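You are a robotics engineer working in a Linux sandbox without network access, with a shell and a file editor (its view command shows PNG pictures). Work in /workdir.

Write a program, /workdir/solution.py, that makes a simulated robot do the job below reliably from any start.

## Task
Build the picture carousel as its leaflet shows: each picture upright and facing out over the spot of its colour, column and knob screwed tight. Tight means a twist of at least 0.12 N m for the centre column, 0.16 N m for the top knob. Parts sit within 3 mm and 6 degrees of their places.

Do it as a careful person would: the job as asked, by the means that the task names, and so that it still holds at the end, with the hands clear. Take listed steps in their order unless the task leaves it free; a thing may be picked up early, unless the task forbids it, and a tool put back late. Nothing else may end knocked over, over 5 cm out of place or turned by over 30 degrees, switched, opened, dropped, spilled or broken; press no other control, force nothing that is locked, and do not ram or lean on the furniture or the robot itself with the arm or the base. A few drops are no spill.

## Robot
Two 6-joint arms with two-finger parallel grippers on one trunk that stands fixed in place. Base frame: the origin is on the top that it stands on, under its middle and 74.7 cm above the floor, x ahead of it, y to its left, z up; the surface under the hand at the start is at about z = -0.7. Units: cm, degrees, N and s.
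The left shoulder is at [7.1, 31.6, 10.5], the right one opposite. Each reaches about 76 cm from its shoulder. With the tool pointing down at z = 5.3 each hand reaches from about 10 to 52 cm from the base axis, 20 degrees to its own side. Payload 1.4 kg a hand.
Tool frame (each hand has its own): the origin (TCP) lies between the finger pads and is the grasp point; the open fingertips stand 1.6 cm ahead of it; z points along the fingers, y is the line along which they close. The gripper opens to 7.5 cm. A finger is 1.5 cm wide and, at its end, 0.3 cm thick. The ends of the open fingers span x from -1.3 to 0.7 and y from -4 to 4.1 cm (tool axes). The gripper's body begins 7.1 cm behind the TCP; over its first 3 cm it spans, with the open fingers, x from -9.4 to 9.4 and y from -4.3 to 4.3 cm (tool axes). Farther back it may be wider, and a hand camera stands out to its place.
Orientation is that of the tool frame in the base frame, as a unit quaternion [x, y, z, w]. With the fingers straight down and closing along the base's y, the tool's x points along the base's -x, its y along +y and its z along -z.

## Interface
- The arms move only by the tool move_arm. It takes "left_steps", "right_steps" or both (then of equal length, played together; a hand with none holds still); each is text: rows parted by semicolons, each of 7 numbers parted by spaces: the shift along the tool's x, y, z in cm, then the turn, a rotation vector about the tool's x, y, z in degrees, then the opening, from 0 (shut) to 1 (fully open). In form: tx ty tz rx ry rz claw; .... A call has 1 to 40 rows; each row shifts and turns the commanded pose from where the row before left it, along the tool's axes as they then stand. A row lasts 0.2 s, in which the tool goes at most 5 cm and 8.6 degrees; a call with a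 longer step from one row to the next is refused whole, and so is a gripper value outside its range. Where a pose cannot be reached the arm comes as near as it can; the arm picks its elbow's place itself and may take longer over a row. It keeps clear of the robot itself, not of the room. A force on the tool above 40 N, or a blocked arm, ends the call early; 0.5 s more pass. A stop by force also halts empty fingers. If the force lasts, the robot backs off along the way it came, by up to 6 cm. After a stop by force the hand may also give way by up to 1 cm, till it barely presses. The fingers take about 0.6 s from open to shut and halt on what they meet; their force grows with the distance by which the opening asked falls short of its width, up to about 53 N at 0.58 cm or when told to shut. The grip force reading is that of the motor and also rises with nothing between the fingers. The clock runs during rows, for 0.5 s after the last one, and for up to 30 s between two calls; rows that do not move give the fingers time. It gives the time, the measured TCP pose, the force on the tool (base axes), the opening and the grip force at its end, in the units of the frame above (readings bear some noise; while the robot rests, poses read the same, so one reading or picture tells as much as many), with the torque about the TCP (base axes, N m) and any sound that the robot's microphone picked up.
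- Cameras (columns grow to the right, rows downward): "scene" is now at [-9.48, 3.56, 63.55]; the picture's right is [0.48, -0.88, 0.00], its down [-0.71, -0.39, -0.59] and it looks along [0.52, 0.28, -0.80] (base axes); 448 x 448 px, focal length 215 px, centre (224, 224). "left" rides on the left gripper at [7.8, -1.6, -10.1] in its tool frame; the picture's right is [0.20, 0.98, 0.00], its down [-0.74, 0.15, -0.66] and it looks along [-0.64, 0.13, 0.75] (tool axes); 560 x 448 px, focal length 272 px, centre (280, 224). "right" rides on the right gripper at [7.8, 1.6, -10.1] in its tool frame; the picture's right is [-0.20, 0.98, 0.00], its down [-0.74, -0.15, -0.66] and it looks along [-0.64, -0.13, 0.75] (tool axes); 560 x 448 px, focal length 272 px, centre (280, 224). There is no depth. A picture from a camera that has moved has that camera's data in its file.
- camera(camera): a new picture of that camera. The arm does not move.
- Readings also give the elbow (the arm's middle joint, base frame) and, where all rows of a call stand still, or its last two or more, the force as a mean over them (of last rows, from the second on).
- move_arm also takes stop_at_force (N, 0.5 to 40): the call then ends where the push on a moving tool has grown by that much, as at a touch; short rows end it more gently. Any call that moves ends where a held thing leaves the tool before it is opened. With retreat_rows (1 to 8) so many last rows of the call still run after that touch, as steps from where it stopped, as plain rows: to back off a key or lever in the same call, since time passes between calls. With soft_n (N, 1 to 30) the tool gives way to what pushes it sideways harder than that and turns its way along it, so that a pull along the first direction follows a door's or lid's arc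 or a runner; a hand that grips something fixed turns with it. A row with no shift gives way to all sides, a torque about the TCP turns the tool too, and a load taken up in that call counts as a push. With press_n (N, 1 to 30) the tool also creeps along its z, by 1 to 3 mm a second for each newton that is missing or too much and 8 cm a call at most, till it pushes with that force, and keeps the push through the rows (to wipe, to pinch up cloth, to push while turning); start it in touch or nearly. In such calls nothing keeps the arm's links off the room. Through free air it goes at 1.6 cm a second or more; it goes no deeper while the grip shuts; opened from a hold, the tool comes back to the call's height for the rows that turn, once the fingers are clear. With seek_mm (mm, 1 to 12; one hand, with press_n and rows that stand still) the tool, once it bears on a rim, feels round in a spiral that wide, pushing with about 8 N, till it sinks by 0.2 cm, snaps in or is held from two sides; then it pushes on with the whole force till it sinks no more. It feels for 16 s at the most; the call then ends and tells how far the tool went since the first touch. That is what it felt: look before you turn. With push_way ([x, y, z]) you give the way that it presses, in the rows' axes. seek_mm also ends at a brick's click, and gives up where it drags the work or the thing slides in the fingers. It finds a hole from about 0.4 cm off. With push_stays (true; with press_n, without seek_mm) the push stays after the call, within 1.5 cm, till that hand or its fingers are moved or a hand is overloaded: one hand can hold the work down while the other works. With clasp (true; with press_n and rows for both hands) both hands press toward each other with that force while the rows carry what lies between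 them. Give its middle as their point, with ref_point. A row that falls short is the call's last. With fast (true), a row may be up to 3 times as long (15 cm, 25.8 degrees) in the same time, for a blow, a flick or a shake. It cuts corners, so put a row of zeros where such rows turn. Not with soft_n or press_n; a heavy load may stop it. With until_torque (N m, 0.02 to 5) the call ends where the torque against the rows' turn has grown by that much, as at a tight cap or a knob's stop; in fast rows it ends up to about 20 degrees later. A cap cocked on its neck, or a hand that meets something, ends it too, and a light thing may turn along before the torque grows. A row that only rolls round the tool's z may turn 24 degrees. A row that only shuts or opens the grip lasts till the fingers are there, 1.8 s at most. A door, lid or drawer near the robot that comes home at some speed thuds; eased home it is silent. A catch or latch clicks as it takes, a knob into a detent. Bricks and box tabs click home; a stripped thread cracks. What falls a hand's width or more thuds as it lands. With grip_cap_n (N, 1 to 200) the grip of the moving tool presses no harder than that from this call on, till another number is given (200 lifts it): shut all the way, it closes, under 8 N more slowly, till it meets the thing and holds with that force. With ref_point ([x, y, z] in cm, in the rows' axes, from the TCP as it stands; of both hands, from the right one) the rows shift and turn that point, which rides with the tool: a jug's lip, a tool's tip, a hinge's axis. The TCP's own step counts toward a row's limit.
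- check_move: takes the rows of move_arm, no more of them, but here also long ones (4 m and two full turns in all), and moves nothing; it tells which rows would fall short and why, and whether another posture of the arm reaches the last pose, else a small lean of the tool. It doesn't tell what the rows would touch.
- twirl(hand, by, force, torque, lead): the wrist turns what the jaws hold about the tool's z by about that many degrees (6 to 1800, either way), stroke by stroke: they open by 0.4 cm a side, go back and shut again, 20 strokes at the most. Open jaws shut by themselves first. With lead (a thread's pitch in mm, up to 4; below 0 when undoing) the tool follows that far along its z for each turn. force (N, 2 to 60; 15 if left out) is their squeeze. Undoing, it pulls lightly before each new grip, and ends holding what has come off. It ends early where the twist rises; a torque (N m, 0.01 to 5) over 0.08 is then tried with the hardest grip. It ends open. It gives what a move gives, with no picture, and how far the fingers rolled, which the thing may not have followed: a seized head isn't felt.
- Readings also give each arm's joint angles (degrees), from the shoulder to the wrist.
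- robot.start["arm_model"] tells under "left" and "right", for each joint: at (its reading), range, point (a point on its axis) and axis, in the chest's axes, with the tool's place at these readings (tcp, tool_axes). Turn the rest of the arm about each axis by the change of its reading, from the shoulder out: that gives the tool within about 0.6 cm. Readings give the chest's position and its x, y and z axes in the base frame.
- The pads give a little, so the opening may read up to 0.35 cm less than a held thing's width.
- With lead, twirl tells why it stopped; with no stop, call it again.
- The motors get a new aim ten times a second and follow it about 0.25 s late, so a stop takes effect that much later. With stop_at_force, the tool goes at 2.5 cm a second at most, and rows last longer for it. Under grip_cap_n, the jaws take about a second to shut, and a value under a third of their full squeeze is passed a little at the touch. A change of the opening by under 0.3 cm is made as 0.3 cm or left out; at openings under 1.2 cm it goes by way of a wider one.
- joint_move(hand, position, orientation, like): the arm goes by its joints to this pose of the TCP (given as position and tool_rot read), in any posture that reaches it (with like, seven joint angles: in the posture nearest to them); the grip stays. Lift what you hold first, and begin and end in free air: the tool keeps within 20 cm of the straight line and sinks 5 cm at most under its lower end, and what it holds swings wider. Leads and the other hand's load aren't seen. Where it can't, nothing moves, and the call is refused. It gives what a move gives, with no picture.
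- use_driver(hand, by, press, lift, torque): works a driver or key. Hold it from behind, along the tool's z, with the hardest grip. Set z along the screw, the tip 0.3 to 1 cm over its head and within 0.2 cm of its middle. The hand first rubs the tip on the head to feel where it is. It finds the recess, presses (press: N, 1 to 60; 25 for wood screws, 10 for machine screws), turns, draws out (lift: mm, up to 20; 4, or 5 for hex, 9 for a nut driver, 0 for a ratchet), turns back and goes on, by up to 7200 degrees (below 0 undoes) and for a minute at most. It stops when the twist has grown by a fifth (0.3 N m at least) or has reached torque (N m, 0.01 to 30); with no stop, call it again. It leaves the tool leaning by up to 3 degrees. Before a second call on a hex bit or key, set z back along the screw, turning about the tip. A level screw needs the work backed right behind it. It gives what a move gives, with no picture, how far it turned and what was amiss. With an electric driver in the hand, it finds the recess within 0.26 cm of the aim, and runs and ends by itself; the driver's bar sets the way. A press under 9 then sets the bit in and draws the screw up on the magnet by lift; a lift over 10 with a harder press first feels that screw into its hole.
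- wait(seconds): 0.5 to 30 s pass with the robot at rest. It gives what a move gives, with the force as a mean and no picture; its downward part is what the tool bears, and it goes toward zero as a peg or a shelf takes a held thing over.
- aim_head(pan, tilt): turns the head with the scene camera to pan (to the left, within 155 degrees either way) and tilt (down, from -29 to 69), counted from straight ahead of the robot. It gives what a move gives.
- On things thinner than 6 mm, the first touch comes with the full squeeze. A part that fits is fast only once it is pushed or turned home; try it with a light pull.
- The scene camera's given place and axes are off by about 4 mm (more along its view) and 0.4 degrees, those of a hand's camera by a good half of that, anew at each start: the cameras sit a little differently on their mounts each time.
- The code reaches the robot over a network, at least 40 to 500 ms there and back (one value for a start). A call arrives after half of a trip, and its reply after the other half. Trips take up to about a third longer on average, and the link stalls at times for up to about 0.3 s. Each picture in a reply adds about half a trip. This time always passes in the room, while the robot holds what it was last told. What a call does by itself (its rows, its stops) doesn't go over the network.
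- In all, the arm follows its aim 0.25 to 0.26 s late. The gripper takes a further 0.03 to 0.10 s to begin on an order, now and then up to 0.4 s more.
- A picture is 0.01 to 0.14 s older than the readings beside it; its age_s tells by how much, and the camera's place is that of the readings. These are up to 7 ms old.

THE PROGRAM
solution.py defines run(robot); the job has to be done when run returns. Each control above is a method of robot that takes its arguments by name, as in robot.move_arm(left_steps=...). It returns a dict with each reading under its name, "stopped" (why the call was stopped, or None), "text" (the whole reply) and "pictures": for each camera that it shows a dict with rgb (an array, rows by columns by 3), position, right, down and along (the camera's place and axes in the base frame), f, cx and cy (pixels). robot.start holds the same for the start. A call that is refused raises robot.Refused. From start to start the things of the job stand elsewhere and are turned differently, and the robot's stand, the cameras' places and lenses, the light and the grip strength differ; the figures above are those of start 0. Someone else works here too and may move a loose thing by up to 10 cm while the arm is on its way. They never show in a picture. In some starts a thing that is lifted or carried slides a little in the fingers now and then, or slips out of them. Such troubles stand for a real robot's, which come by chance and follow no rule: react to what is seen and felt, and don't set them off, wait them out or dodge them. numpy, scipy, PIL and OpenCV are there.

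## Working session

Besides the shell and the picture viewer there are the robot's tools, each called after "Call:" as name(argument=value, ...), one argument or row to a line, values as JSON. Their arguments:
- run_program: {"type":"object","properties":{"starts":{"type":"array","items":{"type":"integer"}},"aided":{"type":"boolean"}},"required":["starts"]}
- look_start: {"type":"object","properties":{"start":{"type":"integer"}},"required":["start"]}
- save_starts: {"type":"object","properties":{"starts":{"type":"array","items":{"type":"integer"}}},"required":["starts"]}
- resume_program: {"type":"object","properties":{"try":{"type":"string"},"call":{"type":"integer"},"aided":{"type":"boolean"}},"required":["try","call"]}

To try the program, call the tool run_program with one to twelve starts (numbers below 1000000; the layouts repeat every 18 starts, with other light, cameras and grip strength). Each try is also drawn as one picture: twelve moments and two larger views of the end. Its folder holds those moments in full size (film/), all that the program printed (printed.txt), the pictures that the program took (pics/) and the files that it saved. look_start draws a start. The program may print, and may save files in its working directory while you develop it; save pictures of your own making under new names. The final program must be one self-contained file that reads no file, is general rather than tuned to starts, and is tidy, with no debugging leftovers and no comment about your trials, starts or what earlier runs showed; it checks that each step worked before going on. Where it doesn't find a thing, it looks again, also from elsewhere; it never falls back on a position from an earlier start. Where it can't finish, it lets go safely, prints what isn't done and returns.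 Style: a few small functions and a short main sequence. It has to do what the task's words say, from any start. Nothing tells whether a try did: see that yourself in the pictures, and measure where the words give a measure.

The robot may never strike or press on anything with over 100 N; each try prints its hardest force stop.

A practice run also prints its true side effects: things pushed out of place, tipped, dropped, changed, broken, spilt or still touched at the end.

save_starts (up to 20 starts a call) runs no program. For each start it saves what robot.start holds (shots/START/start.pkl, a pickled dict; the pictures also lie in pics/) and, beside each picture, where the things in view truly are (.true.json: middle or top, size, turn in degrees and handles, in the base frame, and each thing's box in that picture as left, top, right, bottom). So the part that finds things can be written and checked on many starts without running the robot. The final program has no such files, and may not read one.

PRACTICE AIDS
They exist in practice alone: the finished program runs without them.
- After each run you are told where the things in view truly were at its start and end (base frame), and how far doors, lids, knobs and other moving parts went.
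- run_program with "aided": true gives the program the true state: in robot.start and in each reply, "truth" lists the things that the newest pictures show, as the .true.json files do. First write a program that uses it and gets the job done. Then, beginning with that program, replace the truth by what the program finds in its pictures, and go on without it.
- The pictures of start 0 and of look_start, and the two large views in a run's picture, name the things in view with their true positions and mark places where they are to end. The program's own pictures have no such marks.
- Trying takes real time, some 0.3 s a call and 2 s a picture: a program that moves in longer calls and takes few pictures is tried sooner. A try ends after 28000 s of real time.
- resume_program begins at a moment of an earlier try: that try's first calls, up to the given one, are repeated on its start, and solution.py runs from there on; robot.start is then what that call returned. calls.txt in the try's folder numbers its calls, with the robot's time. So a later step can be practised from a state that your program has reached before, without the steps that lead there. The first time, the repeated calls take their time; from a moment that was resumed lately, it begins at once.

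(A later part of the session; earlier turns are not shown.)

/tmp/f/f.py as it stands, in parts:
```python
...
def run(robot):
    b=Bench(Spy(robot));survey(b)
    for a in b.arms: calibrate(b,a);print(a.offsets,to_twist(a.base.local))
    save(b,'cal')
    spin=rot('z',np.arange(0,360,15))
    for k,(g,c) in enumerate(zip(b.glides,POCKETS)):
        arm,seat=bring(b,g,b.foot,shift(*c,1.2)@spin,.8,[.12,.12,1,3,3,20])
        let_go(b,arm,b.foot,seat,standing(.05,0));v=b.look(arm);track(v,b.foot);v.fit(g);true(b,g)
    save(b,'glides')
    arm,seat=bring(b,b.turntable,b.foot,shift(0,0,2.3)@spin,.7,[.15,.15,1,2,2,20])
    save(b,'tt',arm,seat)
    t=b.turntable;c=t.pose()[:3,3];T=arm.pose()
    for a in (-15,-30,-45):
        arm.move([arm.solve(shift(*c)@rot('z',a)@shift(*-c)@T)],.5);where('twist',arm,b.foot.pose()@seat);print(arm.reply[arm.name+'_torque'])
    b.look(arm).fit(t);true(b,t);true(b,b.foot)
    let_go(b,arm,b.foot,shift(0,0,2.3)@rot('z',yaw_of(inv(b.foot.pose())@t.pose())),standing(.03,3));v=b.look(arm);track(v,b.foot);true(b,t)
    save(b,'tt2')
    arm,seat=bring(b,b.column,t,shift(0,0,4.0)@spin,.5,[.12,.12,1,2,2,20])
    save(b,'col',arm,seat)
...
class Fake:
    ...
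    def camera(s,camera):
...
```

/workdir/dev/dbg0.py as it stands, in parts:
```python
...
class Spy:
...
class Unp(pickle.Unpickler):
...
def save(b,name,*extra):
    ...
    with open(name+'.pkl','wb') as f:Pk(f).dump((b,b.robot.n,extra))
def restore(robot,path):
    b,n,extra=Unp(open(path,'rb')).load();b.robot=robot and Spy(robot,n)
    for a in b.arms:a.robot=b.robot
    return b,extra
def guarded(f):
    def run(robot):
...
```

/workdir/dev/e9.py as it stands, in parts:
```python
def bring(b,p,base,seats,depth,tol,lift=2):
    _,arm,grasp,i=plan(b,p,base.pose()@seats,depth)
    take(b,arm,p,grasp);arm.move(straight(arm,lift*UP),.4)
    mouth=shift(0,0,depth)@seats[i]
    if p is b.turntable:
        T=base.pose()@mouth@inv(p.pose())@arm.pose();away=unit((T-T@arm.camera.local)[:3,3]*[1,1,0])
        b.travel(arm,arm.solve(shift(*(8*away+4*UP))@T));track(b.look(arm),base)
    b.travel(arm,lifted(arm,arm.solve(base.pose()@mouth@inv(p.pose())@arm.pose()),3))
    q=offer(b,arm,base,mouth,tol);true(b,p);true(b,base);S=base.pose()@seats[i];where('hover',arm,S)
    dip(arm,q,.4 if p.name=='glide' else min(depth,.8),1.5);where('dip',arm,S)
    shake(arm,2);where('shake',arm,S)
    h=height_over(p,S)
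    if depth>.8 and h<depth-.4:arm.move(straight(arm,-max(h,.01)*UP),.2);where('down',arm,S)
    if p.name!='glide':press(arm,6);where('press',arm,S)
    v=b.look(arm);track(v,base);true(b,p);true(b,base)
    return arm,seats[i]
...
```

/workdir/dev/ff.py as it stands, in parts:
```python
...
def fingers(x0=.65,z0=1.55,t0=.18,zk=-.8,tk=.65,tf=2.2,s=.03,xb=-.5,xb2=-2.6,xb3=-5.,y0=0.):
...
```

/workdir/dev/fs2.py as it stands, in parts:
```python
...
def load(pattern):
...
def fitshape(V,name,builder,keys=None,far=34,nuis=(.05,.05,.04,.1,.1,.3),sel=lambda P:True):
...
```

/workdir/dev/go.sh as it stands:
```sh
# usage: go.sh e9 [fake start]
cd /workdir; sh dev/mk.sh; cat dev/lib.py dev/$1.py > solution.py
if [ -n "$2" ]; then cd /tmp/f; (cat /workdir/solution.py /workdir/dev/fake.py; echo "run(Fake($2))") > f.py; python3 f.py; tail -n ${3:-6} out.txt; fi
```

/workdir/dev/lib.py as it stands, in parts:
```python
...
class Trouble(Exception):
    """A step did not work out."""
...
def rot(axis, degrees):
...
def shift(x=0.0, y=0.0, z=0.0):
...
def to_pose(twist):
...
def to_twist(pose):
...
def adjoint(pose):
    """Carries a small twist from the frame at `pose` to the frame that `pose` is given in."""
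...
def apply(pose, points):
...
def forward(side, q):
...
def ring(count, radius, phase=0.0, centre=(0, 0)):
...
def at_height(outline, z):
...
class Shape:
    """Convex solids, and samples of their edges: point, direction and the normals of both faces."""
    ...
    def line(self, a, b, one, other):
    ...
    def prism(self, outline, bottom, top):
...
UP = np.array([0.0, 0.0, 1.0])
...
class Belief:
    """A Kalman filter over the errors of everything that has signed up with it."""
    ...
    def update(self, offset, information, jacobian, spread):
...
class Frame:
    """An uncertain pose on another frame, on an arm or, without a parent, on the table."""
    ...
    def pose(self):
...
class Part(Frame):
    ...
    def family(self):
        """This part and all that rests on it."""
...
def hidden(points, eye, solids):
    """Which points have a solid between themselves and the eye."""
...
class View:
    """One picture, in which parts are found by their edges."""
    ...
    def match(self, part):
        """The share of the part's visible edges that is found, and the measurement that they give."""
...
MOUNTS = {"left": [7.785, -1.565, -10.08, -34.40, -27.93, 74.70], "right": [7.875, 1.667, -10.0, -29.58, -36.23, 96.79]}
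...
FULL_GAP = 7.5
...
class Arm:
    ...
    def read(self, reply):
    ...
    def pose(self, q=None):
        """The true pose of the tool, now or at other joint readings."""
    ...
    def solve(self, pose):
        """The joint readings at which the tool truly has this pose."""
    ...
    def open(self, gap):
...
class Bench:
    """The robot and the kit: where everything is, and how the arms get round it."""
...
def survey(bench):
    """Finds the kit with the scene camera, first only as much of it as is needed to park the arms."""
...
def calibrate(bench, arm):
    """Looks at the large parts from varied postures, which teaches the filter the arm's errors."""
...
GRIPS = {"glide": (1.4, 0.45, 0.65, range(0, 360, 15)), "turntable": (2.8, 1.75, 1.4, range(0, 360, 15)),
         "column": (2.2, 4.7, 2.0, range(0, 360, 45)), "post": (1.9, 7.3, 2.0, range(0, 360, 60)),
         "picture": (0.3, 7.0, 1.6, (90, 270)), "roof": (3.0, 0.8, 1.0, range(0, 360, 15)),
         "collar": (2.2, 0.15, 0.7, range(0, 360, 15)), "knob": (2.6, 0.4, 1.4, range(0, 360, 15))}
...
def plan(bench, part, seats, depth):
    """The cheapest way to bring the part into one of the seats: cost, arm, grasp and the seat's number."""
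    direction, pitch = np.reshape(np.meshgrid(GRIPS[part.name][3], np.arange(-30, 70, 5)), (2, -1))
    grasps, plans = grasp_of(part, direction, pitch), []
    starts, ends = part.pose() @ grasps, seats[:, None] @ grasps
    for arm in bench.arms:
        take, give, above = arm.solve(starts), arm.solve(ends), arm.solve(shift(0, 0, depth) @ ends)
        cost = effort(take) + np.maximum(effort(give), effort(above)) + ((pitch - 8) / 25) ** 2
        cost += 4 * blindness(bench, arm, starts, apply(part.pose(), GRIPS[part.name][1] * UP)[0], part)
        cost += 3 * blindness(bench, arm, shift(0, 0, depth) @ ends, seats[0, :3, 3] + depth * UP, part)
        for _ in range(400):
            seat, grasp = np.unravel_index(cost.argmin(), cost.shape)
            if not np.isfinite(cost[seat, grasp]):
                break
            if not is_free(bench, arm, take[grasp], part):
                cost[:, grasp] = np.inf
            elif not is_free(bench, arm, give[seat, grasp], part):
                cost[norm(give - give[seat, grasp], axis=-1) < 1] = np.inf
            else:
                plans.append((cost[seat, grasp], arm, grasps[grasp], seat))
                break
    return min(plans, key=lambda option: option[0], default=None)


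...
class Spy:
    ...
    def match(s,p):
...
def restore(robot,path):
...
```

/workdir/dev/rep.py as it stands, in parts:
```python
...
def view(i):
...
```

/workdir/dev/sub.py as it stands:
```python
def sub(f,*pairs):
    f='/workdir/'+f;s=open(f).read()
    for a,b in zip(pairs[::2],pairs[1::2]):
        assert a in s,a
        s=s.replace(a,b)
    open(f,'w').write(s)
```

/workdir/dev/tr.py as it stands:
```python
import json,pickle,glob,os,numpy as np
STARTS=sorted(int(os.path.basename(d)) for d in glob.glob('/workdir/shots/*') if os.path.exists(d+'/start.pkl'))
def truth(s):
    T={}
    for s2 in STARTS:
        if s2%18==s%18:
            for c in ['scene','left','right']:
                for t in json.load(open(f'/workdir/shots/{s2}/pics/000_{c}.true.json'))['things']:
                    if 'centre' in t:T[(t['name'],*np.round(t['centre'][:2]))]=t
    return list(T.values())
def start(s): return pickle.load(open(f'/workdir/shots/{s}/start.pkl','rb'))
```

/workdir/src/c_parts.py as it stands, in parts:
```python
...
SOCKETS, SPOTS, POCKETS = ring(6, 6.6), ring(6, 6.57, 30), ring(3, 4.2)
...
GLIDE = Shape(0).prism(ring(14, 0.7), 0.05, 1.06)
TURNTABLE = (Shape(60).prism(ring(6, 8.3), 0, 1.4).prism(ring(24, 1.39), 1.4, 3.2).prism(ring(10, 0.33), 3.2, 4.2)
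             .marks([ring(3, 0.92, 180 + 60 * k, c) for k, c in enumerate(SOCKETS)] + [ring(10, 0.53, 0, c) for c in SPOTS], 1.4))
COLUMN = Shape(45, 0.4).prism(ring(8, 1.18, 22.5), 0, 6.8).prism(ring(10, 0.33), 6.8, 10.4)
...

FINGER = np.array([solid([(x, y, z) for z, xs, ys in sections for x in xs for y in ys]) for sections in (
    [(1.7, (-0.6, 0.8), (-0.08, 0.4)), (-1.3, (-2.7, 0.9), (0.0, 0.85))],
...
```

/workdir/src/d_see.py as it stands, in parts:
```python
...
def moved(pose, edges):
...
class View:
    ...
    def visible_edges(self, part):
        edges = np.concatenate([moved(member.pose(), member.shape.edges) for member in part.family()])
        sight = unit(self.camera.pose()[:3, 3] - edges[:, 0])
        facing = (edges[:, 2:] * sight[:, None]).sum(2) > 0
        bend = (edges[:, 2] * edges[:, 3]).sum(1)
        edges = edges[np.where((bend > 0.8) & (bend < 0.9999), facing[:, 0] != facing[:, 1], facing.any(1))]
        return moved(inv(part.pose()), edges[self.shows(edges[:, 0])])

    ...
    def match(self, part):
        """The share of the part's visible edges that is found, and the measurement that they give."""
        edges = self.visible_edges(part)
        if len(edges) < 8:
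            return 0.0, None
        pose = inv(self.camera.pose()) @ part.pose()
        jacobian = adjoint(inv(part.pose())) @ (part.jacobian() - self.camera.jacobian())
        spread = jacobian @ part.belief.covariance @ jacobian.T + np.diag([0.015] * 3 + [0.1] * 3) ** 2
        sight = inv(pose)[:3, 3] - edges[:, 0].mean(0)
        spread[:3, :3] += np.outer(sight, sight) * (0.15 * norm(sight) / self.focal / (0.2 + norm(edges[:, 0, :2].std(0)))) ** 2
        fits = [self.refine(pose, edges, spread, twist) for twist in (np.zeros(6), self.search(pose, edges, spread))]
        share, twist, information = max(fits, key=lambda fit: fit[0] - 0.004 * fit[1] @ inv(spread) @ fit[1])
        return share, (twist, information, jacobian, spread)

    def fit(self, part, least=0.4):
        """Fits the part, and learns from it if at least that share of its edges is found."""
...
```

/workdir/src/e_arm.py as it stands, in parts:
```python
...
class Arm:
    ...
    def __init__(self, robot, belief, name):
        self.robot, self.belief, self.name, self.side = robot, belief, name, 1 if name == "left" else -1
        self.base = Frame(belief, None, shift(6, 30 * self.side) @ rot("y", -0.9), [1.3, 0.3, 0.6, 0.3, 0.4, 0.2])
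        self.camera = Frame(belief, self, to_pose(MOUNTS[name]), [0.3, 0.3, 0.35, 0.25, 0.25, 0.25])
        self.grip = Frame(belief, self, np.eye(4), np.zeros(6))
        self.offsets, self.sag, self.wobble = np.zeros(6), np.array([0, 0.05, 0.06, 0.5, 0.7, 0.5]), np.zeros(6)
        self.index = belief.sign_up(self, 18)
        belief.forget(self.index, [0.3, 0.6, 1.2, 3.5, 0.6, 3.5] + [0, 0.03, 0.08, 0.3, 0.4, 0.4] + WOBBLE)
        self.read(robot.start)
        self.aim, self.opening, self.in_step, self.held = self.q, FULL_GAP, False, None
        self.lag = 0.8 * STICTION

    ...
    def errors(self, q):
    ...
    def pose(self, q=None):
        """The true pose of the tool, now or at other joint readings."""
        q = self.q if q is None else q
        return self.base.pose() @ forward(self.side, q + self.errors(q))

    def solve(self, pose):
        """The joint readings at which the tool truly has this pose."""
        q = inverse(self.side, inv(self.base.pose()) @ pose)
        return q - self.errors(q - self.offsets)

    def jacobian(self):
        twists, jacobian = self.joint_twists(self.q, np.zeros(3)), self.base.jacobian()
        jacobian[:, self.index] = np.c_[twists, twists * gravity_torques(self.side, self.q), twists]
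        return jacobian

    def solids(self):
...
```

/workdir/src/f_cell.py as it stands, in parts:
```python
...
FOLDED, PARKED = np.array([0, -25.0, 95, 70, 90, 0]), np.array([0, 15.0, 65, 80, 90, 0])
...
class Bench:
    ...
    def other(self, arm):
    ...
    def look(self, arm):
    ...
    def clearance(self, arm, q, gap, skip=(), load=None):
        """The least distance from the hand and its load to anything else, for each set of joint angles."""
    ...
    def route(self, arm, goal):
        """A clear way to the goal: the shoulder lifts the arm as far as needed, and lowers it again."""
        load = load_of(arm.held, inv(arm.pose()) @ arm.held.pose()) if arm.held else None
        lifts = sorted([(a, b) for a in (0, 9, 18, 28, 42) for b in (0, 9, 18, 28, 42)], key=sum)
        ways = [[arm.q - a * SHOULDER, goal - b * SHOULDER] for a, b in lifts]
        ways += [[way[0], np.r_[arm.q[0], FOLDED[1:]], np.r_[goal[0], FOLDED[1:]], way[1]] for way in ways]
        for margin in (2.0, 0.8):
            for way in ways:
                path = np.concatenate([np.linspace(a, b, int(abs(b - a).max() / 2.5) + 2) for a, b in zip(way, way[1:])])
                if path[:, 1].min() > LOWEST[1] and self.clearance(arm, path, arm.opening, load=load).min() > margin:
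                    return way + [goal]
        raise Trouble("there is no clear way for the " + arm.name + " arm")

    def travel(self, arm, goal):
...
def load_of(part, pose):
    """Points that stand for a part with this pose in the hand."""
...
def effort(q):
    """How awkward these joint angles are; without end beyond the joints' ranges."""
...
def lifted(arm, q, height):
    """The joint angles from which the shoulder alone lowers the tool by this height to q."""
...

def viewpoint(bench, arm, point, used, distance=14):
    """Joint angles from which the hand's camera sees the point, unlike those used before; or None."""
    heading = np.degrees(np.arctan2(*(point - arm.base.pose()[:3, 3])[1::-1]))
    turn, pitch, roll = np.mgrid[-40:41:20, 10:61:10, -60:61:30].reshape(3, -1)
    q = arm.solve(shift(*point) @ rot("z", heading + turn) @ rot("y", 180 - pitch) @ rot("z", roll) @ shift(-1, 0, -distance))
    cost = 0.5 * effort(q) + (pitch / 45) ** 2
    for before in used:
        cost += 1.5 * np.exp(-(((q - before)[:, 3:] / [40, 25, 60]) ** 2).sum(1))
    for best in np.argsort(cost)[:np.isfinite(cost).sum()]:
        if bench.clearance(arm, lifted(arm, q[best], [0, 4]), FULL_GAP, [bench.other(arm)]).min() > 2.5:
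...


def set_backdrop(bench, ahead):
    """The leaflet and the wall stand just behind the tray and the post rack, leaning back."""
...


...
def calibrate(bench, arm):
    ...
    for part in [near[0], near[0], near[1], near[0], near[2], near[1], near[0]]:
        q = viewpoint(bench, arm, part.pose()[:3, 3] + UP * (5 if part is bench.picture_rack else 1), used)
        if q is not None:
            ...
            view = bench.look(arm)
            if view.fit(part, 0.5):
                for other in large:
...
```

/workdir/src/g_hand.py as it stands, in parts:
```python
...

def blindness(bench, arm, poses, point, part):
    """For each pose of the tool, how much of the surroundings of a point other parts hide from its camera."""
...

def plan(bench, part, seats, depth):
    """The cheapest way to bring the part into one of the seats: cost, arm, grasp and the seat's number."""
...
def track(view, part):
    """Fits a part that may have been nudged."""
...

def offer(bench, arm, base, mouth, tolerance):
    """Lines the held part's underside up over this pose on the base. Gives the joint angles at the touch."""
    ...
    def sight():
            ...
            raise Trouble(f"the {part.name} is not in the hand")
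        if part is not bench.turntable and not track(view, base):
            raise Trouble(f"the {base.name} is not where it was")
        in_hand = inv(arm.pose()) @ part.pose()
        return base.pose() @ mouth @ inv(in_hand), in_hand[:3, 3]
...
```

View /workdir/v/m.png

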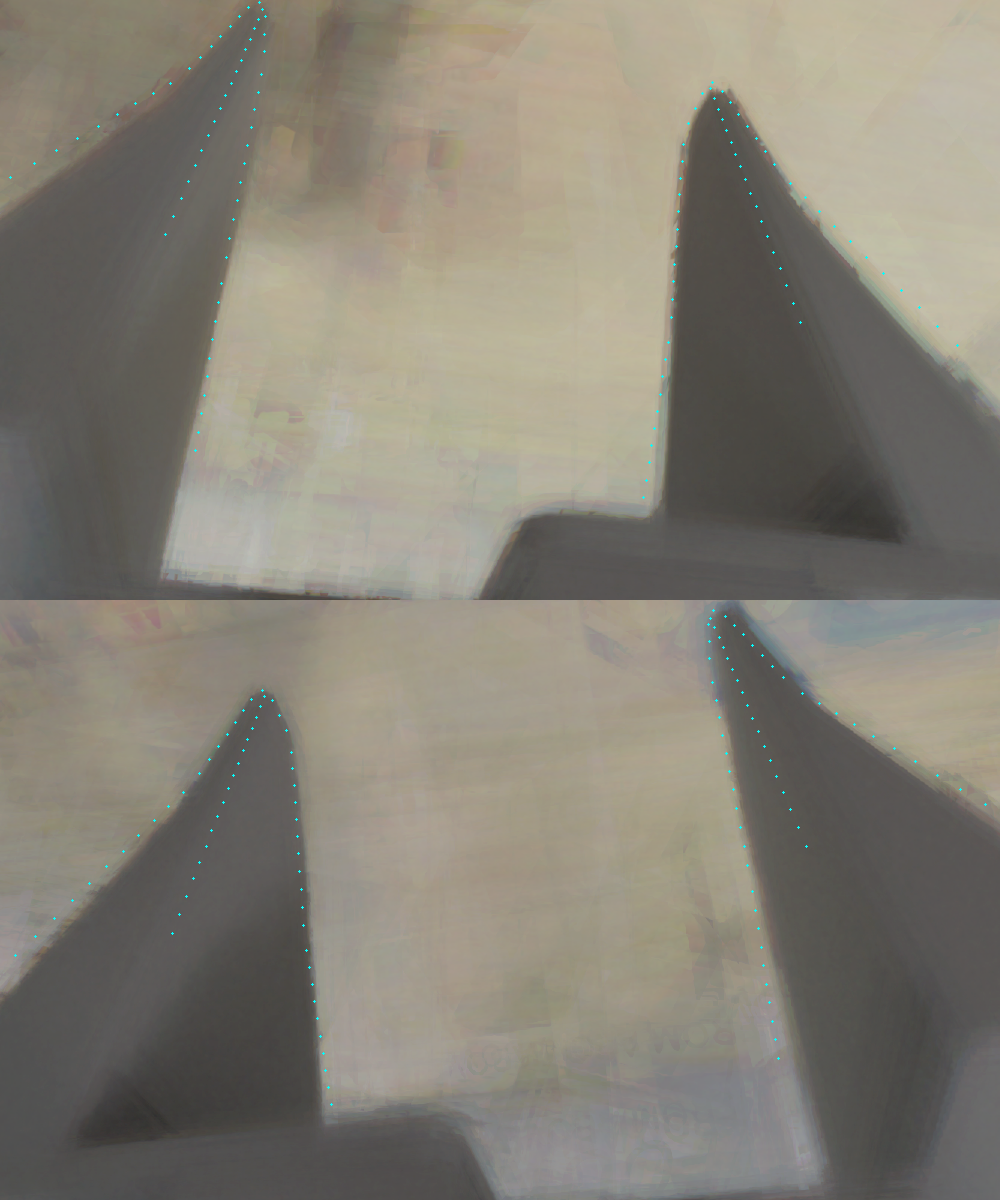

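```bash
cd /workdir/dev; cat > ff2.py <<'E'
from ff import *
import fs2,re,io,contextlib
kw=dict(tf=1.95,xb3=-4.5)
for it in range(3):
    S=fingers(**kw);D=[]
    for k,d in enumerate(V):
        B=Belief();M=to_pose(MOUNTS[['left','right'][k%2]]);c=Frame(B,None,M,[.2,.2,.3,.25,.25,.25]);p=Part(B,'f',S,None,np.eye(4),np.zeros(6))
        v=View(dict(rgb=cv2.imdecode(d['png'],1),f=d['f'],cx=d['c'][0]+.5,cy=d['c'][1]+.5),c,lambda P,c:np.zeros(len(P),bool))
        sh,m=v.match(p);B.update(*m);d['C']=c.pose();D.append(np.r_[sh,to_twist(inv(M)@c.pose())])
    D=np.array(D);print('mean',D[::2].mean(0),D[1::2].mean(0),'sd',D.std(0),'min',D[:,0].min(),'post',np.sqrt(np.diag(B.covariance))[:6])
    f=lambda:0
    import functools
    bld=functools.partial(fingers,**kw)
    o=io.StringIO()
    with contextlib.redirect_stdout(o):fitshape(V,'f',bld,nuis=(.05,.05,.05,.2,.2,.2))
    print(o.getvalue());kw={k:float(v) for k,v in re.findall(r'(\w+)=(-?[\d.]+)',o.getvalue())}
for s in (1,7,10):print(s,D[2*STARTS.index(s)],D[2*STARTS.index(s)+1])
E
OMP_NUM_THREADS=1 python3 ff2.py; python3 - <<'E'
from lib import *
for r in ('018_start7','018_start10'):
    b,_=restore(None,f'../runs/{r}/cal.pkl')
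    for a in b.arms:print(r,a.name,to_twist(inv(to_pose(MOUNTS[a.name]))@a.camera.local),np.sqrt(np.diag(b.belief.covariance))[a.camera.index],a.offsets,a.sag)
E
```

```text
mean [ 0.48 -0.01 -0.2   0.01 -0.14 -0.06 -0.1 ] [ 0.47 -0.08 -0.11  0.06 -0.3  -0.08 -0.03] sd [0.03 0.12 0.14 0.29 0.2  0.12 0.23] min 0.41720464915912564 post [0.05 0.05 0.03 0.21 0.2  0.15]
f 70 share 0.53 x0=0.702~0.03 z0=1.552~0.04 t0=0.271~0.01 zk=-1.313~0.04 tk=0.618~0.02 tf=1.499~0.03 s=0.081~0.00 xb=-0.415~0.03 xb2=-2.542~0.06 xb3=-3.815~0.06 y0=-0.026~0.01

mean [ 0.75  0.07 -0.19  0.01  0.03 -0.32 -0.34] [ 0.71 -0.15 -0.06  0.08 -0.06  0.15  0.31] sd [0.04 0.16 0.13 0.29 0.1  0.24 0.34] min 0.647723776647692 post [0.05 0.04 0.03 0.17 0.18 0.14]
f 70 share 0.64 x0=0.817~0.03 z0=1.412~0.04 t0=0.213~0.01 zk=-1.491~0.03 tk=0.551~0.02 tf=1.381~0.03 s=0.080~0.00 xb=-0.268~0.03 xb2=-2.309~0.06 xb3=-3.566~0.06 y0=-0.082~0.01

mean [ 0.75  0.1  -0.17  0.01  0.11 -0.35 -0.34] [ 0.72 -0.18 -0.04  0.09  0.04  0.17  0.31] sd [0.05 0.18 0.13 0.29 0.1  0.27 0.34] min 0.6425623587279167 post [0.05 0.04 0.03 0.17 0.18 0.13]
f 70 share 0.64 x0=0.932~0.03 z0=1.237~0.04 t0=0.150~0.01 zk=-1.615~0.03 tk=0.482~0.02 tf=1.268~0.03 s=0.079~0.00 xb=-0.128~0.03 xb2=-2.059~0.06 xb3=-3.326~0.06 y0=-0.141~0.01

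1 [ 0.78  0.07 -0.2  -0.51  0.3  -0.28 -0.4 ] [ 0.84 -0.21 -0.16 -0.08  0.25  0.21  0.25]
7 [ 0.81  0.02 -0.12  0.23  0.22 -0.47 -0.46] [ 0.76 -0.19 -0.02  0.39 -0.01  0.31  0.34]
10 [ 0.73  0.24 -0.27  0.11  0.22 -0.36 -0.28] [ 0.72 -0.12 -0.1  -0.01  0.08  0.2   0.14]
018_start7 left [-0.23  0.37 -0.12  0.04 -0.15 -0.03] [0.06 0.07 0.05 0.07 0.17 0.19] [ 0.06 -0.57 -0.26  4.97 -0.78 -2.03] [ 0.    0.11  0.02 -0.2   0.26  0.74]
018_start7 right [ 0.    0.29  0.23  0.07 -0.15 -0.04] [0.06 0.09 0.07 0.07 0.17 0.19] [ 0.3  -0.25 -0.29  3.35  2.08 -0.57] [ 0.    0.07  0.07 -0.15  0.7   0.21]
018_start10 left [ 0.01 -0.16 -0.1  -0.19  0.14  0.07] [0.06 0.07 0.05 0.07 0.17 0.19] [ 0.17 -0.89 -0.91 -2.13  0.11 -2.7 ] [0.   0.07 0.06 0.63 0.47 0.47]
018_start10 right [ 0.03  0.03 -0.06  0.02 -0.22 -0.19] [0.06 0.1  0.08 0.06 0.17 0.19] [ 0.17  0.81  0.32 -0.96  0.14 -1.98] [ 0.    0.03  0.09 -0.04  0.64  0.44]
```

```bash
cd /workdir/dev; cat > ff2.py <<'E'
from ff import *
import fs2,re,io,contextlib,functools
def fingers(x0=.7,z0=1.55,t0=.27,zk=-1.3,tk=.62,tf=1.5,xk=.93,xf=1.15,xi=1.15,xb=-.42,zb=1.55,xb3=-3.9,yb=0.,yb3=0.,y0=0.):
    S=Shape(0,.3);F=np.array([1.,0,0])
    pts=np.array([(xf,tf,-4),(xk,tk,zk),(x0,t0,z0),(x0,y0,z0),(xb,yb,zb),(xb3,yb3,-3.3)])
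    for sg in(1,-1):
        P=(pts+[0,3.75,0])*[1,sg,1]
        for a,b,st in zip(P,P[1:],(.3,.3,.07,.15,.4)):S.step=st;S.line(a,b,F,F)
    return S
kw={}
for it in range(4):
    S=fingers(**kw);D=[]
    for k,d in enumerate(V):
        B=Belief();M=to_pose(MOUNTS[['left','right'][k%2]]);c=Frame(B,None,M,[.15,.15,.3,.2,.2,.2]);p=Part(B,'f',S,None,np.eye(4),np.zeros(6))
        v=View(dict(rgb=cv2.imdecode(d['png'],1),f=d['f'],cx=d['c'][0]+.5,cy=d['c'][1]+.5),c,lambda P,c:np.zeros(len(P),bool))
        sh,m=v.match(p);B.update(*m);D.append(np.r_[sh,to_twist(inv(M)@c.pose())])
    D=np.array(D);print('mean',D[::2].mean(0),D[1::2].mean(0),'sd',D.std(0),'min',D[:,0].min().round(2))
    for k,d in enumerate(V):d['C']=to_pose(MOUNTS[['left','right'][k%2]])@to_pose((D[k]-D[k%2::2].mean(0))[1:])
    o=io.StringIO()
    with contextlib.redirect_stdout(o):fitshape(V,'f',functools.partial(fingers,**kw),nuis=(.005,.005,.005,.02,.02,.02))
    print(o.getvalue());kw={k:float(v) for k,v in re.findall(r'(\w+)=(-?[\d.]+)',o.getvalue())}
E
OMP_NUM_THREADS=1 python3 ff2.py
```

```text
mean [ 0.82  0.02 -0.17 -0.08 -0.08 -0.16 -0.32] [ 0.84 -0.14 -0.03 -0.01 -0.09  0.08  0.26] sd [0.05 0.14 0.14 0.29 0.09 0.13 0.3 ] min 0.7
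f 70 share 0.47 x0=0.328~0.01 z0=2.101~0.01 t0=0.479~0.01 zk=-0.747~0.02 tk=0.999~0.01 tf=2.371~0.01 xk=0.325~0.01 xf=0.315~0.01 xi=1.150~1.41 xb=-0.863~0.02 zb=1.911~0.02 xb3=-4.213~0.02 yb=0.160~0.01 yb3=0.027~0.01 y0=0.193~0.01

mean [ 0.74 -0.12 -0.1  -0.13  0.01  0.03  0.04] [ 0.75 -0.01  0.03 -0.05 -0.   -0.08 -0.08] sd [0.04 0.13 0.15 0.31 0.08 0.08 0.11] min 0.62
f 70 share 0.53 x0=0.308~0.01 z0=2.135~0.01 t0=0.492~0.01 zk=-0.716~0.02 tk=1.015~0.01 tf=2.432~0.01 xk=0.301~0.01 xf=0.265~0.01 xi=1.150~1.41 xb=-0.994~0.02 zb=2.153~0.02 xb3=-4.341~0.02 yb=0.234~0.00 yb3=0.046~0.00 y0=0.191~0.00

mean [ 0.75 -0.13 -0.11 -0.13  0.02  0.02 -0.01] [ 0.77  0.    0.02 -0.04 -0.01 -0.06 -0.03] sd [0.04 0.14 0.15 0.31 0.08 0.07 0.09] min 0.63
f 70 share 0.53 x0=0.308~0.01 z0=2.137~0.01 t0=0.493~0.01 zk=-0.714~0.02 tk=1.016~0.01 tf=2.438~0.01 xk=0.300~0.01 xf=0.260~0.01 xi=1.150~1.41 xb=-0.989~0.01 zb=2.232~0.01 xb3=-4.459~0.02 yb=0.244~0.00 yb3=0.066~0.00 y0=0.194~0.00

mean [ 0.76 -0.13 -0.11 -0.11  0.03  0.02 -0.02] [ 0.79  0.01  0.02 -0.03 -0.   -0.06 -0.01] sd [0.05 0.14 0.15 0.31 0.08 0.07 0.09] min 0.65
f 70 share 0.54 x0=0.307~0.01 z0=2.138~0.01 t0=0.493~0.01 zk=-0.713~0.02 tk=1.016~0.01 tf=2.439~0.01 xk=0.299~0.01 xf=0.260~0.01 xi=1.150~1.41 xb=-0.987~0.01 zb=2.246~0.01 xb3=-4.533~0.02 yb=0.246~0.00 yb3=0.079~0.00 y0=0.195~0.00
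```

```bash
cd /workdir/dev; python3 - <<'E'
from sub import sub
sub('src/c_parts.py',"FINGER = np.array(","""OPEN_FINGERS = Shape(0, 0.2)  # their outline, in the tool's frame
for mirror in ([1, 1, 1], [1, -1, 1]):
    corners = np.array([(0.63, 5.89, -4.3), (0.67, 4.53, -1.17), (0.68, 4.03, 1.54), (0.68, 3.75, 1.54), (-0.55, 3.8, 1.62),
                        (-3.93, 3.64, -3.63)]) * mirror
    for a, b in zip(corners, corners[1:]):
        OPEN_FINGERS.line(a, b, -UP, -UP)
FINGER = np.array(""")
sub('src/d_see.py',"""        edges = np.concatenate([moved(member""","""        if part.shape is OPEN_FINGERS:
            return part.shape.edges
        edges = np.concatenate([moved(member""",
"""        spread[:3, :3] += np.outer(sight, sight) * (0.15""","""        spread[:3, :3] += np.outer(sight, sight) * (0.15""")
sub('src/e_arm.py',"""[0.3, 0.3, 0.35, 0.25, 0.25, 0.25])
""","""[0.16, 0.16, 0.3, 0.22, 0.22, 0.22])
        self.fingers = Part(belief, "fingers", OPEN_FINGERS, self, np.eye(4), np.zeros(6))
        self.flange = Frame(belief, None, np.eye(4), [0.15, 0.1, 0.2, 0, 0, 0])
""","return self.base.pose() @ forward(self.side, q + self.errors(q))","return self.base.pose() @ forward(self.side, q + self.errors(q)) @ self.flange.local",
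"inv(self.base.pose()) @ pose)","inv(self.base.pose()) @ pose @ inv(self.flange.local))",
"""self.q), twists]
""","""self.q), twists]
        jacobian[:, self.flange.index] = adjoint(self.pose())
""")
sub('src/f_cell.py',"""            if view.fit(part, 0.5):""","""            view.fit(arm.fingers, 0.55)
            if view.fit(part, 0.5):""")
E
sh mk.sh; cat > ff3.py <<'E'
from ff import *
D=[]
for k,d in enumerate(V):
    B=Belief();M=to_pose(MOUNTS[['left','right'][k%2]]);c=Frame(B,None,M,[.16,.16,.3,.2,.2,.2]);p=Part(B,'f',OPEN_FINGERS,None,np.eye(4),np.zeros(6))
    v=View(dict(rgb=cv2.imdecode(d['png'],1),f=d['f'],cx=d['c'][0]+.5,cy=d['c'][1]+.5),c,None)
    sh,m=v.match(p);B.update(*m);D.append(np.r_[sh,to_twist(inv(M)@c.pose()),d['f']])
D=np.array(D);print('mean',D[::2].mean(0),D[1::2].mean(0),'sd',D.std(0),'min',D[:,0].min().round(2),np.corrcoef(D[:,3],D[:,7])[0,1])
E
python3 ff3.py
```

```text
mean [  0.77  -0.06  -0.1   -0.12  -0.03   0.06   0.01 272.  ] [  0.79  -0.06   0.04  -0.05  -0.06  -0.11  -0.04 272.  ] sd [0.04 0.12 0.15 0.29 0.1  0.1  0.09 0.  ] min 0.69 nan
numpy/lib/_function_base_impl.py:3065: RuntimeWarning: invalid value encountered in divide
  c /= stddev[:, None]
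numpy/lib/_function_base_impl.py:3066: RuntimeWarning: invalid value encountered in divide
  c /= stddev[None, :]
```

```bash
cd /workdir/dev; python3 - <<'E'
from sub import sub
s=open('../src/g_hand.py').read()
a=s.index('def blindness');b=s.index('def plan')
s=s[:a]+s[b:];open('../src/g_hand.py','w').write(s)
s=open('../src/f_cell.py').read()
a=s.index('def viewpoint');b=s.index('def set_backdrop')
s=s[:a]+'''def blindness(bench, arm, poses, points, skip):
    """For each pose of the tool, the share of the points that parts hide from its camera."""
    eyes = (poses @ arm.camera.local)[..., :3, 3]
    solids = np.concatenate([part.solids() for part in bench.parts if part not in skip])
    return np.mean([hidden(eyes.reshape(-1, 3), point, solids) for point in points], 0).reshape(eyes.shape[:-1])


def viewpoint(bench, arm, part, used=(), distances=(14,)):
    """Joint angles from which the hand's camera sees the part, unlike those used before; or None."""
    points = load_of(part, part.pose())
    middle = points.mean(0) + UP * (4 if "rack" in part.name else 0)
    heading = np.degrees(np.arctan2(*(middle - arm.base.pose()[:3, 3])[1::-1]))
    turn, pitch, roll, far = np.reshape(np.meshgrid(range(-40, 41, 20), range(10, 61, 10), range(-60, 61, 30), distances), (4, -1))
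    poses = shift(*middle) @ rot("z", heading + turn) @ rot("y", 180 - pitch) @ rot("z", roll) @ shift(0.8 * (far - 15), 0, -14)
    q = arm.solve(poses)
    cost = 0.5 * effort(q) + (pitch / 45) ** 2 + far / 30 + 5 * blindness(bench, arm, poses, points[::5], part.family())
    for before in used:
        cost += 1.5 * np.exp(-(((q - before)[:, 3:] / [40, 25, 60]) ** 2).sum(1))
    for best in np.argsort(cost)[:np.isfinite(cost).sum()]:
        if bench.clearance(arm, lifted(arm, q[best], [0, 4]), FULL_GAP).min() > 2.5:
            return q[best]
    return None


'''+s[b:]
s=s.replace("viewpoint(bench, arm, part.pose()[:3, 3] + UP * (5 if part is bench.picture_rack else 1), used)","viewpoint(bench, arm, part, used)")
open('../src/f_cell.py','w').write(s)
sub('src/g_hand.py',"def offer(bench, arm, base, mouth, tolerance):","def offer(bench, arm, base, mouth, tolerance, watcher=None):",
"""        if part is not bench.turntable and not track(view, base):
            raise Trouble(f"the {base.name} is not where it was")
""","""        view = bench.look(watcher) if watcher else view
        if watcher and not view.fit(part) or not track(view, base):
            raise Trouble(f"the {base.name} is not where it was")
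""")
s=open('e9.py').read()
a=s.index('    if p is b.turntable');b=s.index('    b.travel(arm,lifted(')
s=s[:a]+s[b:]
s=s.replace("    q=offer(b,arm,base,mouth,tol)","""    w=None
    if p is b.turntable:
        w=b.other(arm);b.travel(w,viewpoint(b,w,base,(),(20,28,36)))
    q=offer(b,arm,base,mouth,tol,w)""").replace("v=b.look(arm);track(v,base);","v=b.look(w or arm);track(v,base);")
open('e9.py','w').write(s)
E
sh go.sh e9 7 2
```

```text
TypeError: argument of type 'Part' is not iterable
```

Call:
run_program(
  starts=[10,7],
  aided=true,
)

```text
start 10: the program ran to its end; ended at 86 s after 38 calls; force stops 0; side effects: none; picture: runs/019_start10/film.png
truly, at the start (base frame, cm): carousel foot middle [19.8, -3.1, 0.8], turned -66.0 degrees; nylon glide middle [45.4, -14.7, 0.3], turned 86.0 degrees; nylon glide middle [45.1, -18.3, 0.3], turned 86.0 degrees; nylon glide middle [44.9, -21.9, 0.3], turned 86.0 degrees; turntable middle [29.0, 19.2, 1.6], turned 13.0 degrees; grooved post middle [44.7, 22.1, 5.1], turned -60.0 degrees; grooved post middle [44.6, 17.3, 5.1], turned -60.0 degrees; grooved post middle [44.6, 12.5, 5.1], turned -60.0 degrees; grooved post middle [49.5, 22.0, 5.1], turned -60.0 degrees; grooved post middle [49.4, 17.2, 5.1], turned -60.0 degrees; grooved post middle [49.4, 12.4, 5.1], turned -60.0 degrees; small red picture middle [31.2, -27.0, 4.0], turned -90.0 degrees; small yellow picture middle [25.1, -18.2, 4.0], turned -90.0 degrees; small green picture middle [37.5, -18.3, 4.0], turned -90.0 degrees; small blue picture middle [25.0, -27.0, 4.0], turned -90.0 degrees; small orange picture middle [37.4, -27.1, 4.0], turned -90.0 degrees
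truly, at the end (base frame, cm): carousel foot middle [19.8, -3.1, 0.8], turned -66.0 degrees; turntable middle [29.0, 19.2, 1.6], turned 13.0 degrees; grooved post middle [44.7, 22.1, 5.1], turned -60.0 degrees; grooved post middle [44.6, 17.3, 5.1], turned -60.0 degrees; grooved post middle [44.6, 12.5, 5.1], turned -60.0 degrees; grooved post middle [49.5, 22.0, 5.1], turned -60.0 degrees; grooved post middle [49.4, 17.2, 5.1], turned -60.0 degrees; grooved post middle [49.4, 12.4, 5.1], turned -60.0 degrees; small red picture middle [31.2, -27.0, 4.0], turned -90.0 degrees; small yellow picture middle [25.1, -18.2, 4.0], turned -90.0 degrees; small green picture middle [37.5, -18.3, 4.0], turned -90.0 degrees; small blue picture middle [25.0, -27.0, 4.0], turned -90.0 degrees; small orange picture middle [37.4, -27.1, 4.0], turned -90.0 degrees; small purple picture middle [31.3, -18.2, 4.0], turned -90.0 degrees; carousel roof middle [31.8, 40.7, 0.2], turned 107.0 degrees; brass collar middle [44.6, -25.7, 0.2], turned 86.0 degrees

start 7: the program ran to its end; ended at 83 s after 38 calls; force stops 0; side effects: none; picture: runs/019_start7/film.png
truly, at the start (base frame, cm): carousel foot middle [23.2, -2.4, 1.0], turned 8.0 degrees; nylon glide middle [41.3, -10.5, 0.4], turned 81.0 degrees; nylon glide middle [40.7, -14.0, 0.4], turned 81.0 degrees; nylon glide middle [40.1, -17.6, 0.4], turned 81.0 degrees; turntable middle [24.8, 19.0, 1.7], turned 146.0 degrees; grooved post middle [44.7, 20.0, 5.3], turned -67.0 degrees; grooved post middle [44.2, 15.2, 5.3], turned -67.0 degrees; grooved post middle [43.6, 10.4, 5.3], turned -67.0 degrees; grooved post middle [49.5, 19.4, 5.3], turned -67.0 degrees; grooved post middle [49.0,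 14.6, 5.3], turned -67.0 degrees; grooved post middle [48.4, 9.9, 5.3], turned -67.0 degrees; small red picture middle [26.1, -27.4, 4.2], turned -97.0 degrees; small yellow picture middle [20.9, -17.9, 4.2], turned -97.0 degrees; small green picture middle [33.2, -19.4, 4.2], turned -97.0 degrees; small blue picture middle [19.9, -26.7, 4.2], turned -97.0 degrees; small orange picture middle [32.2, -28.1, 4.2], turned -97.0 degrees
truly, at the end (base frame, cm): carousel foot middle [23.2, -2.4, 1.0], turned 8.0 degrees; nylon glide middle [41.3, -10.5, 0.4], turned 81.0 degrees; nylon glide middle [40.7, -14.0, 0.4], turned 81.0 degrees; nylon glide middle [40.1, -17.6, 0.4], turned 81.0 degrees; turntable middle [24.8, 19.0, 1.7], turned 146.0 degrees; grooved post middle [44.7, 20.0, 5.3], turned -67.0 degrees; grooved post middle [44.2, 15.2, 5.3], turned -67.0 degrees; grooved post middle [43.6, 10.4, 5.3], turned -67.0 degrees; grooved post middle [49.5, 19.4, 5.3], turned -67.0 degrees; grooved post middle [49.0, 14.6, 5.3], turned -67.0 degrees; grooved post middle [48.4, 9.9, 5.3], turned -67.0 degrees; small red picture middle [26.1, -27.4, 4.2], turned -97.0 degrees; small yellow picture middle [20.9, -17.9, 4.2], turned -97.0 degrees; small green picture middle [33.2, -19.4, 4.2], turned -97.0 degrees; small blue picture middle [19.9, -26.7, 4.2], turned -97.0 degrees; small orange picture middle [32.2, -28.1, 4.2], turned -97.0 degrees
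```

```bash
cd /workdir; for d in $(ls runs | tail -2); do echo; echo == $d; sed  '/SAVE glides/,$d' runs/$d/out.txt | grep -oE "pad h.*|dip.*|Trouble.*|MOVED.*"; sed -n '/SAVE glides/,$p' runs/$d/out.txt; done
```

```text
== 019_start10

== 019_start7
```

```bash
cd /workdir/dev; python3 - <<'E'
from sub import sub
sub('src/g_hand.py',"""        cost += 4 * blindness(bench, arm, starts, apply(part.pose(), GRIPS[part.name][1] * UP)[0], part)
        cost += 3 * blindness(bench, arm, shift(0, 0, depth) @ ends, seats[0, :3, 3] + depth * UP, part)
""","""        cost += 4 * blindness(bench, arm, shift(0, 0, 2) @ starts, apply(part.pose(), at_height(ring(4, 1), GRIPS[part.name][1])), [part])
        cost += 3 * blindness(bench, arm, shift(0, 0, depth + 1) @ ends, apply(seats[0], at_height(ring(4, 1), depth + 0.1)), [part])
""")
sub('dev/dbg0.py',"""    b,n,extra=Unp(open(path,'rb')).load()""","""    import io,zlib,base64
    b,n,extra=Unp(open(path,'rb') if path else io.BytesIO(zlib.decompress(base64.b64decode(CHECK)))).load()""","def restore(robot,path):","def restore(robot,path=None):",
"    for a in b.arms:a.robot=b.robot\n","    for a in b.arms:a.robot=b.robot\n    if hasattr(robot,'T') and type(robot).__name__=='Fake':robot.T={a.name:shift(6,30*a.side)@forward(a.side,a.aim) for a in b.arms}\n")
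sub('dev/e9.py',"""    b=Bench(Spy(robot));survey(b)
    for a in b.arms: calibrate(b,a);print(a.offsets,to_twist(a.base.local))
    save(b,'cal')
""","    b,_=restore(robot)\n")
E
cat > go.sh <<'E'
# usage: go.sh e9 FAKESTART|- [RUN/checkpoint]
cd /workdir; sh dev/mk.sh; cat dev/lib.py dev/$1.py > solution.py
if [ -n "$3" ]; then python3 -c "
import zlib,base64;print('CHECK=',base64.b64encode(zlib.compress(open('/workdir/runs/$3.pkl','rb').read())))" >> solution.py; grep "SAVE $(basename $3) " runs/$(dirname $3)/out.txt; fi
if [ "$2" != - ]; then cd /tmp/f; (cat /workdir/solution.py /workdir/dev/fake.py; echo "DBG['log']=0;run(Fake($2))") > f.py; OMP_NUM_THREADS=1 python3 f.py; tail -n ${N:-3} out.txt | cut -c1-200; fi
E
sh go.sh e9 7 019_start7/cal; cut -c1-250 ../runs/019_start7/out.txt | sed -n '4,20p';  python3 - <<'E'
from lib import *
for r in ('019_start7','019_start10'):
    b,_=restore(None,f'../runs/{r}/cal.pkl')
    for a in b.arms:print(r,a.name,to_twist(inv(to_pose(MOUNTS[a.name]))@a.camera.local),a.flange.local[:3,3],a.offsets,a.sag)
E
```

```text
SAVE cal call 38 t 83.2
    raise Trouble("there is no clear way for the " + arm.name + " arm")
Trouble: there is no clear way for the right arm

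  #2 fingers 0.82 , turntable 0.88 [-0.1 -1.8  0.4 -3.4 -3.3  2.3], foot 0.80 [ 0.2  0.1 -0.4  0.3  0.   0.3], roof 0.81 [ 0.1  0.3 -0.2 -0.2  0.1 -0.3], post rack 0.70 
  #3 fingers 0.73 , turntable 0.85 , foot 0.83 [ 0.2 -0.  -0.3  0.3  0.1  0.1], tray 0.68 
  #4 fingers 0.82 , roof 0.83 [ 0.4  0.1 -0.3 -0.4 -0.1 -0.2]
  #5 fingers 0.71 , turntable 0.77 , post rack 0.71 
  #6 fingers 0.84 , foot 0.83 [ 0.2  0.2 -0.2  0.2 -0.1  0.1], picture rack 0.68 , tray 0.69 
  #7 fingers 0.80 , roof 0.87 [-0.2  0.2 -0.2  0.4  0.4 -0. ], turntable 0.65 [-0.1  0.   0.2 -0.2  0.  -0. ], post rack 0.67 
  #8 fingers 0.82 , turntable 0.81 , foot 0.81 [ 0.1 -0.1 -0.2  0.1  0.1 -0. ], picture rack 0.70 , post rack 0.74 , tray 0.73 [ 0.   -0.42  0.66  3.87 -0.93 -2.57] [ 7.77 30.28  0.1   0.25 -0.23 -0.  ]

  #9 fingers 0.81 [ 0.2  0.1 -0.2 -0.   0.  -0.1], picture rack 0.74 [ 0.8  1.3 -0.2  3.1 -2.3 -0.6], foot 0.87 , post rack 0.66 [-0.1 -0.   0.2  0.2 -0.1  0.1], tray 0.79 
  #10 fingers 0.82 , picture rack 0.79 , turntable 0.69 [0.1 0.3 0.2 0.2 0.1 0.1], foot 0.89 , roof 0.73 [-0.2  0.6 -0.5 -0.2  0.1 -0.1], tray 0.80 
  #11 fingers 0.79 , foot 0.82 [ 0.  -0.6 -0.4 -0.9  0.  -0.1], picture rack 0.69 , post rack 0.72 , tray 0.72 
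  #12 fingers 0.84 , picture rack 0.76 , foot 0.87 , tray 0.72 
  #13 fingers 0.73 , turntable 0.81 , roof 0.79 [ 0.   0.1 -0.3 -0.4 -0.1 -0.1], post rack 0.74 
  #14 fingers 0.79 , foot 0.90 , turntable 0.71 [ 0.   0.2  0.3  0.2 -0.1 -0. ], roof 0.81 [-0.1  0.3 -0.3 -0.3  0.  -0.1]
  #15 fingers 0.78 , picture rack 0.77 , post rack 0.60 [-0.3 -0.5  0.4  0.2 -0.1  0. ], tray 0.78 [ 0.17 -0.28 -0.65  3.23  2.16 -0.64] [  6.79 -29.57   0.17  -0.21  -0.24   0.07]

SAVE cal call 38 t 83.2
019_start7 left [-0.14 -0.03  0.08  0.09 -0.03 -0.08] [-0.07 -0.09 -0.04] [-0.15 -0.32 -0.06  4.57 -0.92 -2.6 ] [0.   0.07 0.03 0.44 0.51 0.45]
019_start7 right [-0.06  0.08  0.28  0.02  0.02  0.04] [-0.09 -0.02 -0.06] [ 0.17 -0.28 -0.65  3.23  2.16 -0.64] [ 0.    0.03  0.16 -0.12  0.42  0.26]
019_start10 left [ 0.08 -0.25 -0.01 -0.06  0.12  0.12] [-0.04 -0.05 -0.14] [ 0.1  -0.84 -0.55 -2.48  0.13 -2.72] [0.   0.07 0.05 0.64 0.77 0.23]
019_start10 right [ 0.02 -0.03 -0.14 -0.   -0.14 -0.22] [-0.11 -0.01 -0.09] [ 0.18  0.67  0.12 -0.73  0.21 -1.93] [0.   0.02 0.09 0.04 0.4  0.31]
```

```bash
cd /workdir/dev; python3 - <<'E'
from sub import sub
sub('src/c_parts.py',"prism(ring(6, 8.3), 0, 1.4).prism(ring(24, 1.39), 1.4, 3.2).prism(ring(10, 0.33), 3.2, 4.2)","prism(ring(6, 8.3), 0, 1.75).prism(ring(24, 1.39), 1.75, 3.5).prism(ring(10, 0.33), 3.5, 4.45)","for c in SPOTS], 1.4)","for c in SPOTS], 1.75)")
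sub('dev/e9.py',"    b,_=restore(robot)\n","""    b=Bench(Spy(robot));survey(b)
    for a in b.arms: calibrate(b,a)
    save(b,'cal')
""")
E
tail -n 22 /tmp/f/out.txt | cut -c1-160
```

```text
   dip [-0.13 -0.11  0.3  -0.73  0.86 -0.01] F [0.1, 0.6, -0.8] lag [-0.  0. -0. -0. -0. -0.]
   shake [-0.13 -0.11  0.3  -0.73  0.86 -0.01] F [0.1, 0.6, -0.8] lag [-0.  0. -0. -0. -0. -0.]
  #19 foot 0.90 
  #20 foot 0.90 , glide 0.90 
SAVE glides call 100 t 71.50000000000034

PLAN turntable t=71.50000000000034 call=100 (0.01, 'left', 'pitch', 10, [33.0, -13.0, 136.0, 43.0, 90.0, 1.0], 1)
  #21 turntable 0.90  [miss 0.5 J36] [miss 2.0 J36] [miss 1.0 J36] [miss 0.5 J36]
  #22 turntable 0.90  [miss 0.5 J36]
  #23 turntable 0.90   pad h 2.38 part at [-0.13  0.01] gap 0.0        ~^^^^^^^
  File "/tmp/f/f.py", line 1131, in run
    arm,seat=bring(b,b.turntable,b.foot,shift(0,0,2.3)@spin,.7,[.15,.15,1,2,2,20])
             ~~~~~^^^^^^^^^^^^^^^^^^^^^^^^^^^^^^^^^^^^^^^^^^^^^^^^^^^^^^^^^^^^^^^^
  File "/tmp/f/f.py", line 1114, in bring
    w=b.other(arm);b.travel(w,viewpoint(b,w,base,(),(20,28,36)))
                   ~~~~~~~~^^^^^^^^^^^^^^^^^^^^^^^^^^^^^^^^^^^^^
  File "/tmp/f/f.py", line 721, in travel
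    way = self.route(arm, goal)
  File "/tmp/f/f.py", line 718, in route
    raise Trouble("there is no clear way for the " + arm.name + " arm")
Trouble: there is no clear way for the right arm
```

```bash
cd /workdir/dev; python3 - <<'E'
from sub import sub
sub('src/f_cell.py',"""        ways += [[way[0], np.r_[arm.q[0], FOLDED[1:]], np.r_[goal[0], FOLDED[1:]], way[1]] for way in ways]
""","""        ways += [[a, np.r_[a[0], posture[1:]], np.r_[b[0], posture[1:]], b] for a, b in ways for posture in (FOLDED, a, b)]
""")
E
time sh go.sh e9 7
```

```text
   press [-1.06 -0.07 -1.6  -0.34  4.25  0.03] F [0.9, -0.1, 0.5] lag [ 0. -0.  0. -0.  0.  0.]
  #52 turntable 0.90 
SAVE col call 145 t 201.9999999999976
real	0m20.589s
user	0m18.802s
sys	0m1.230s
```

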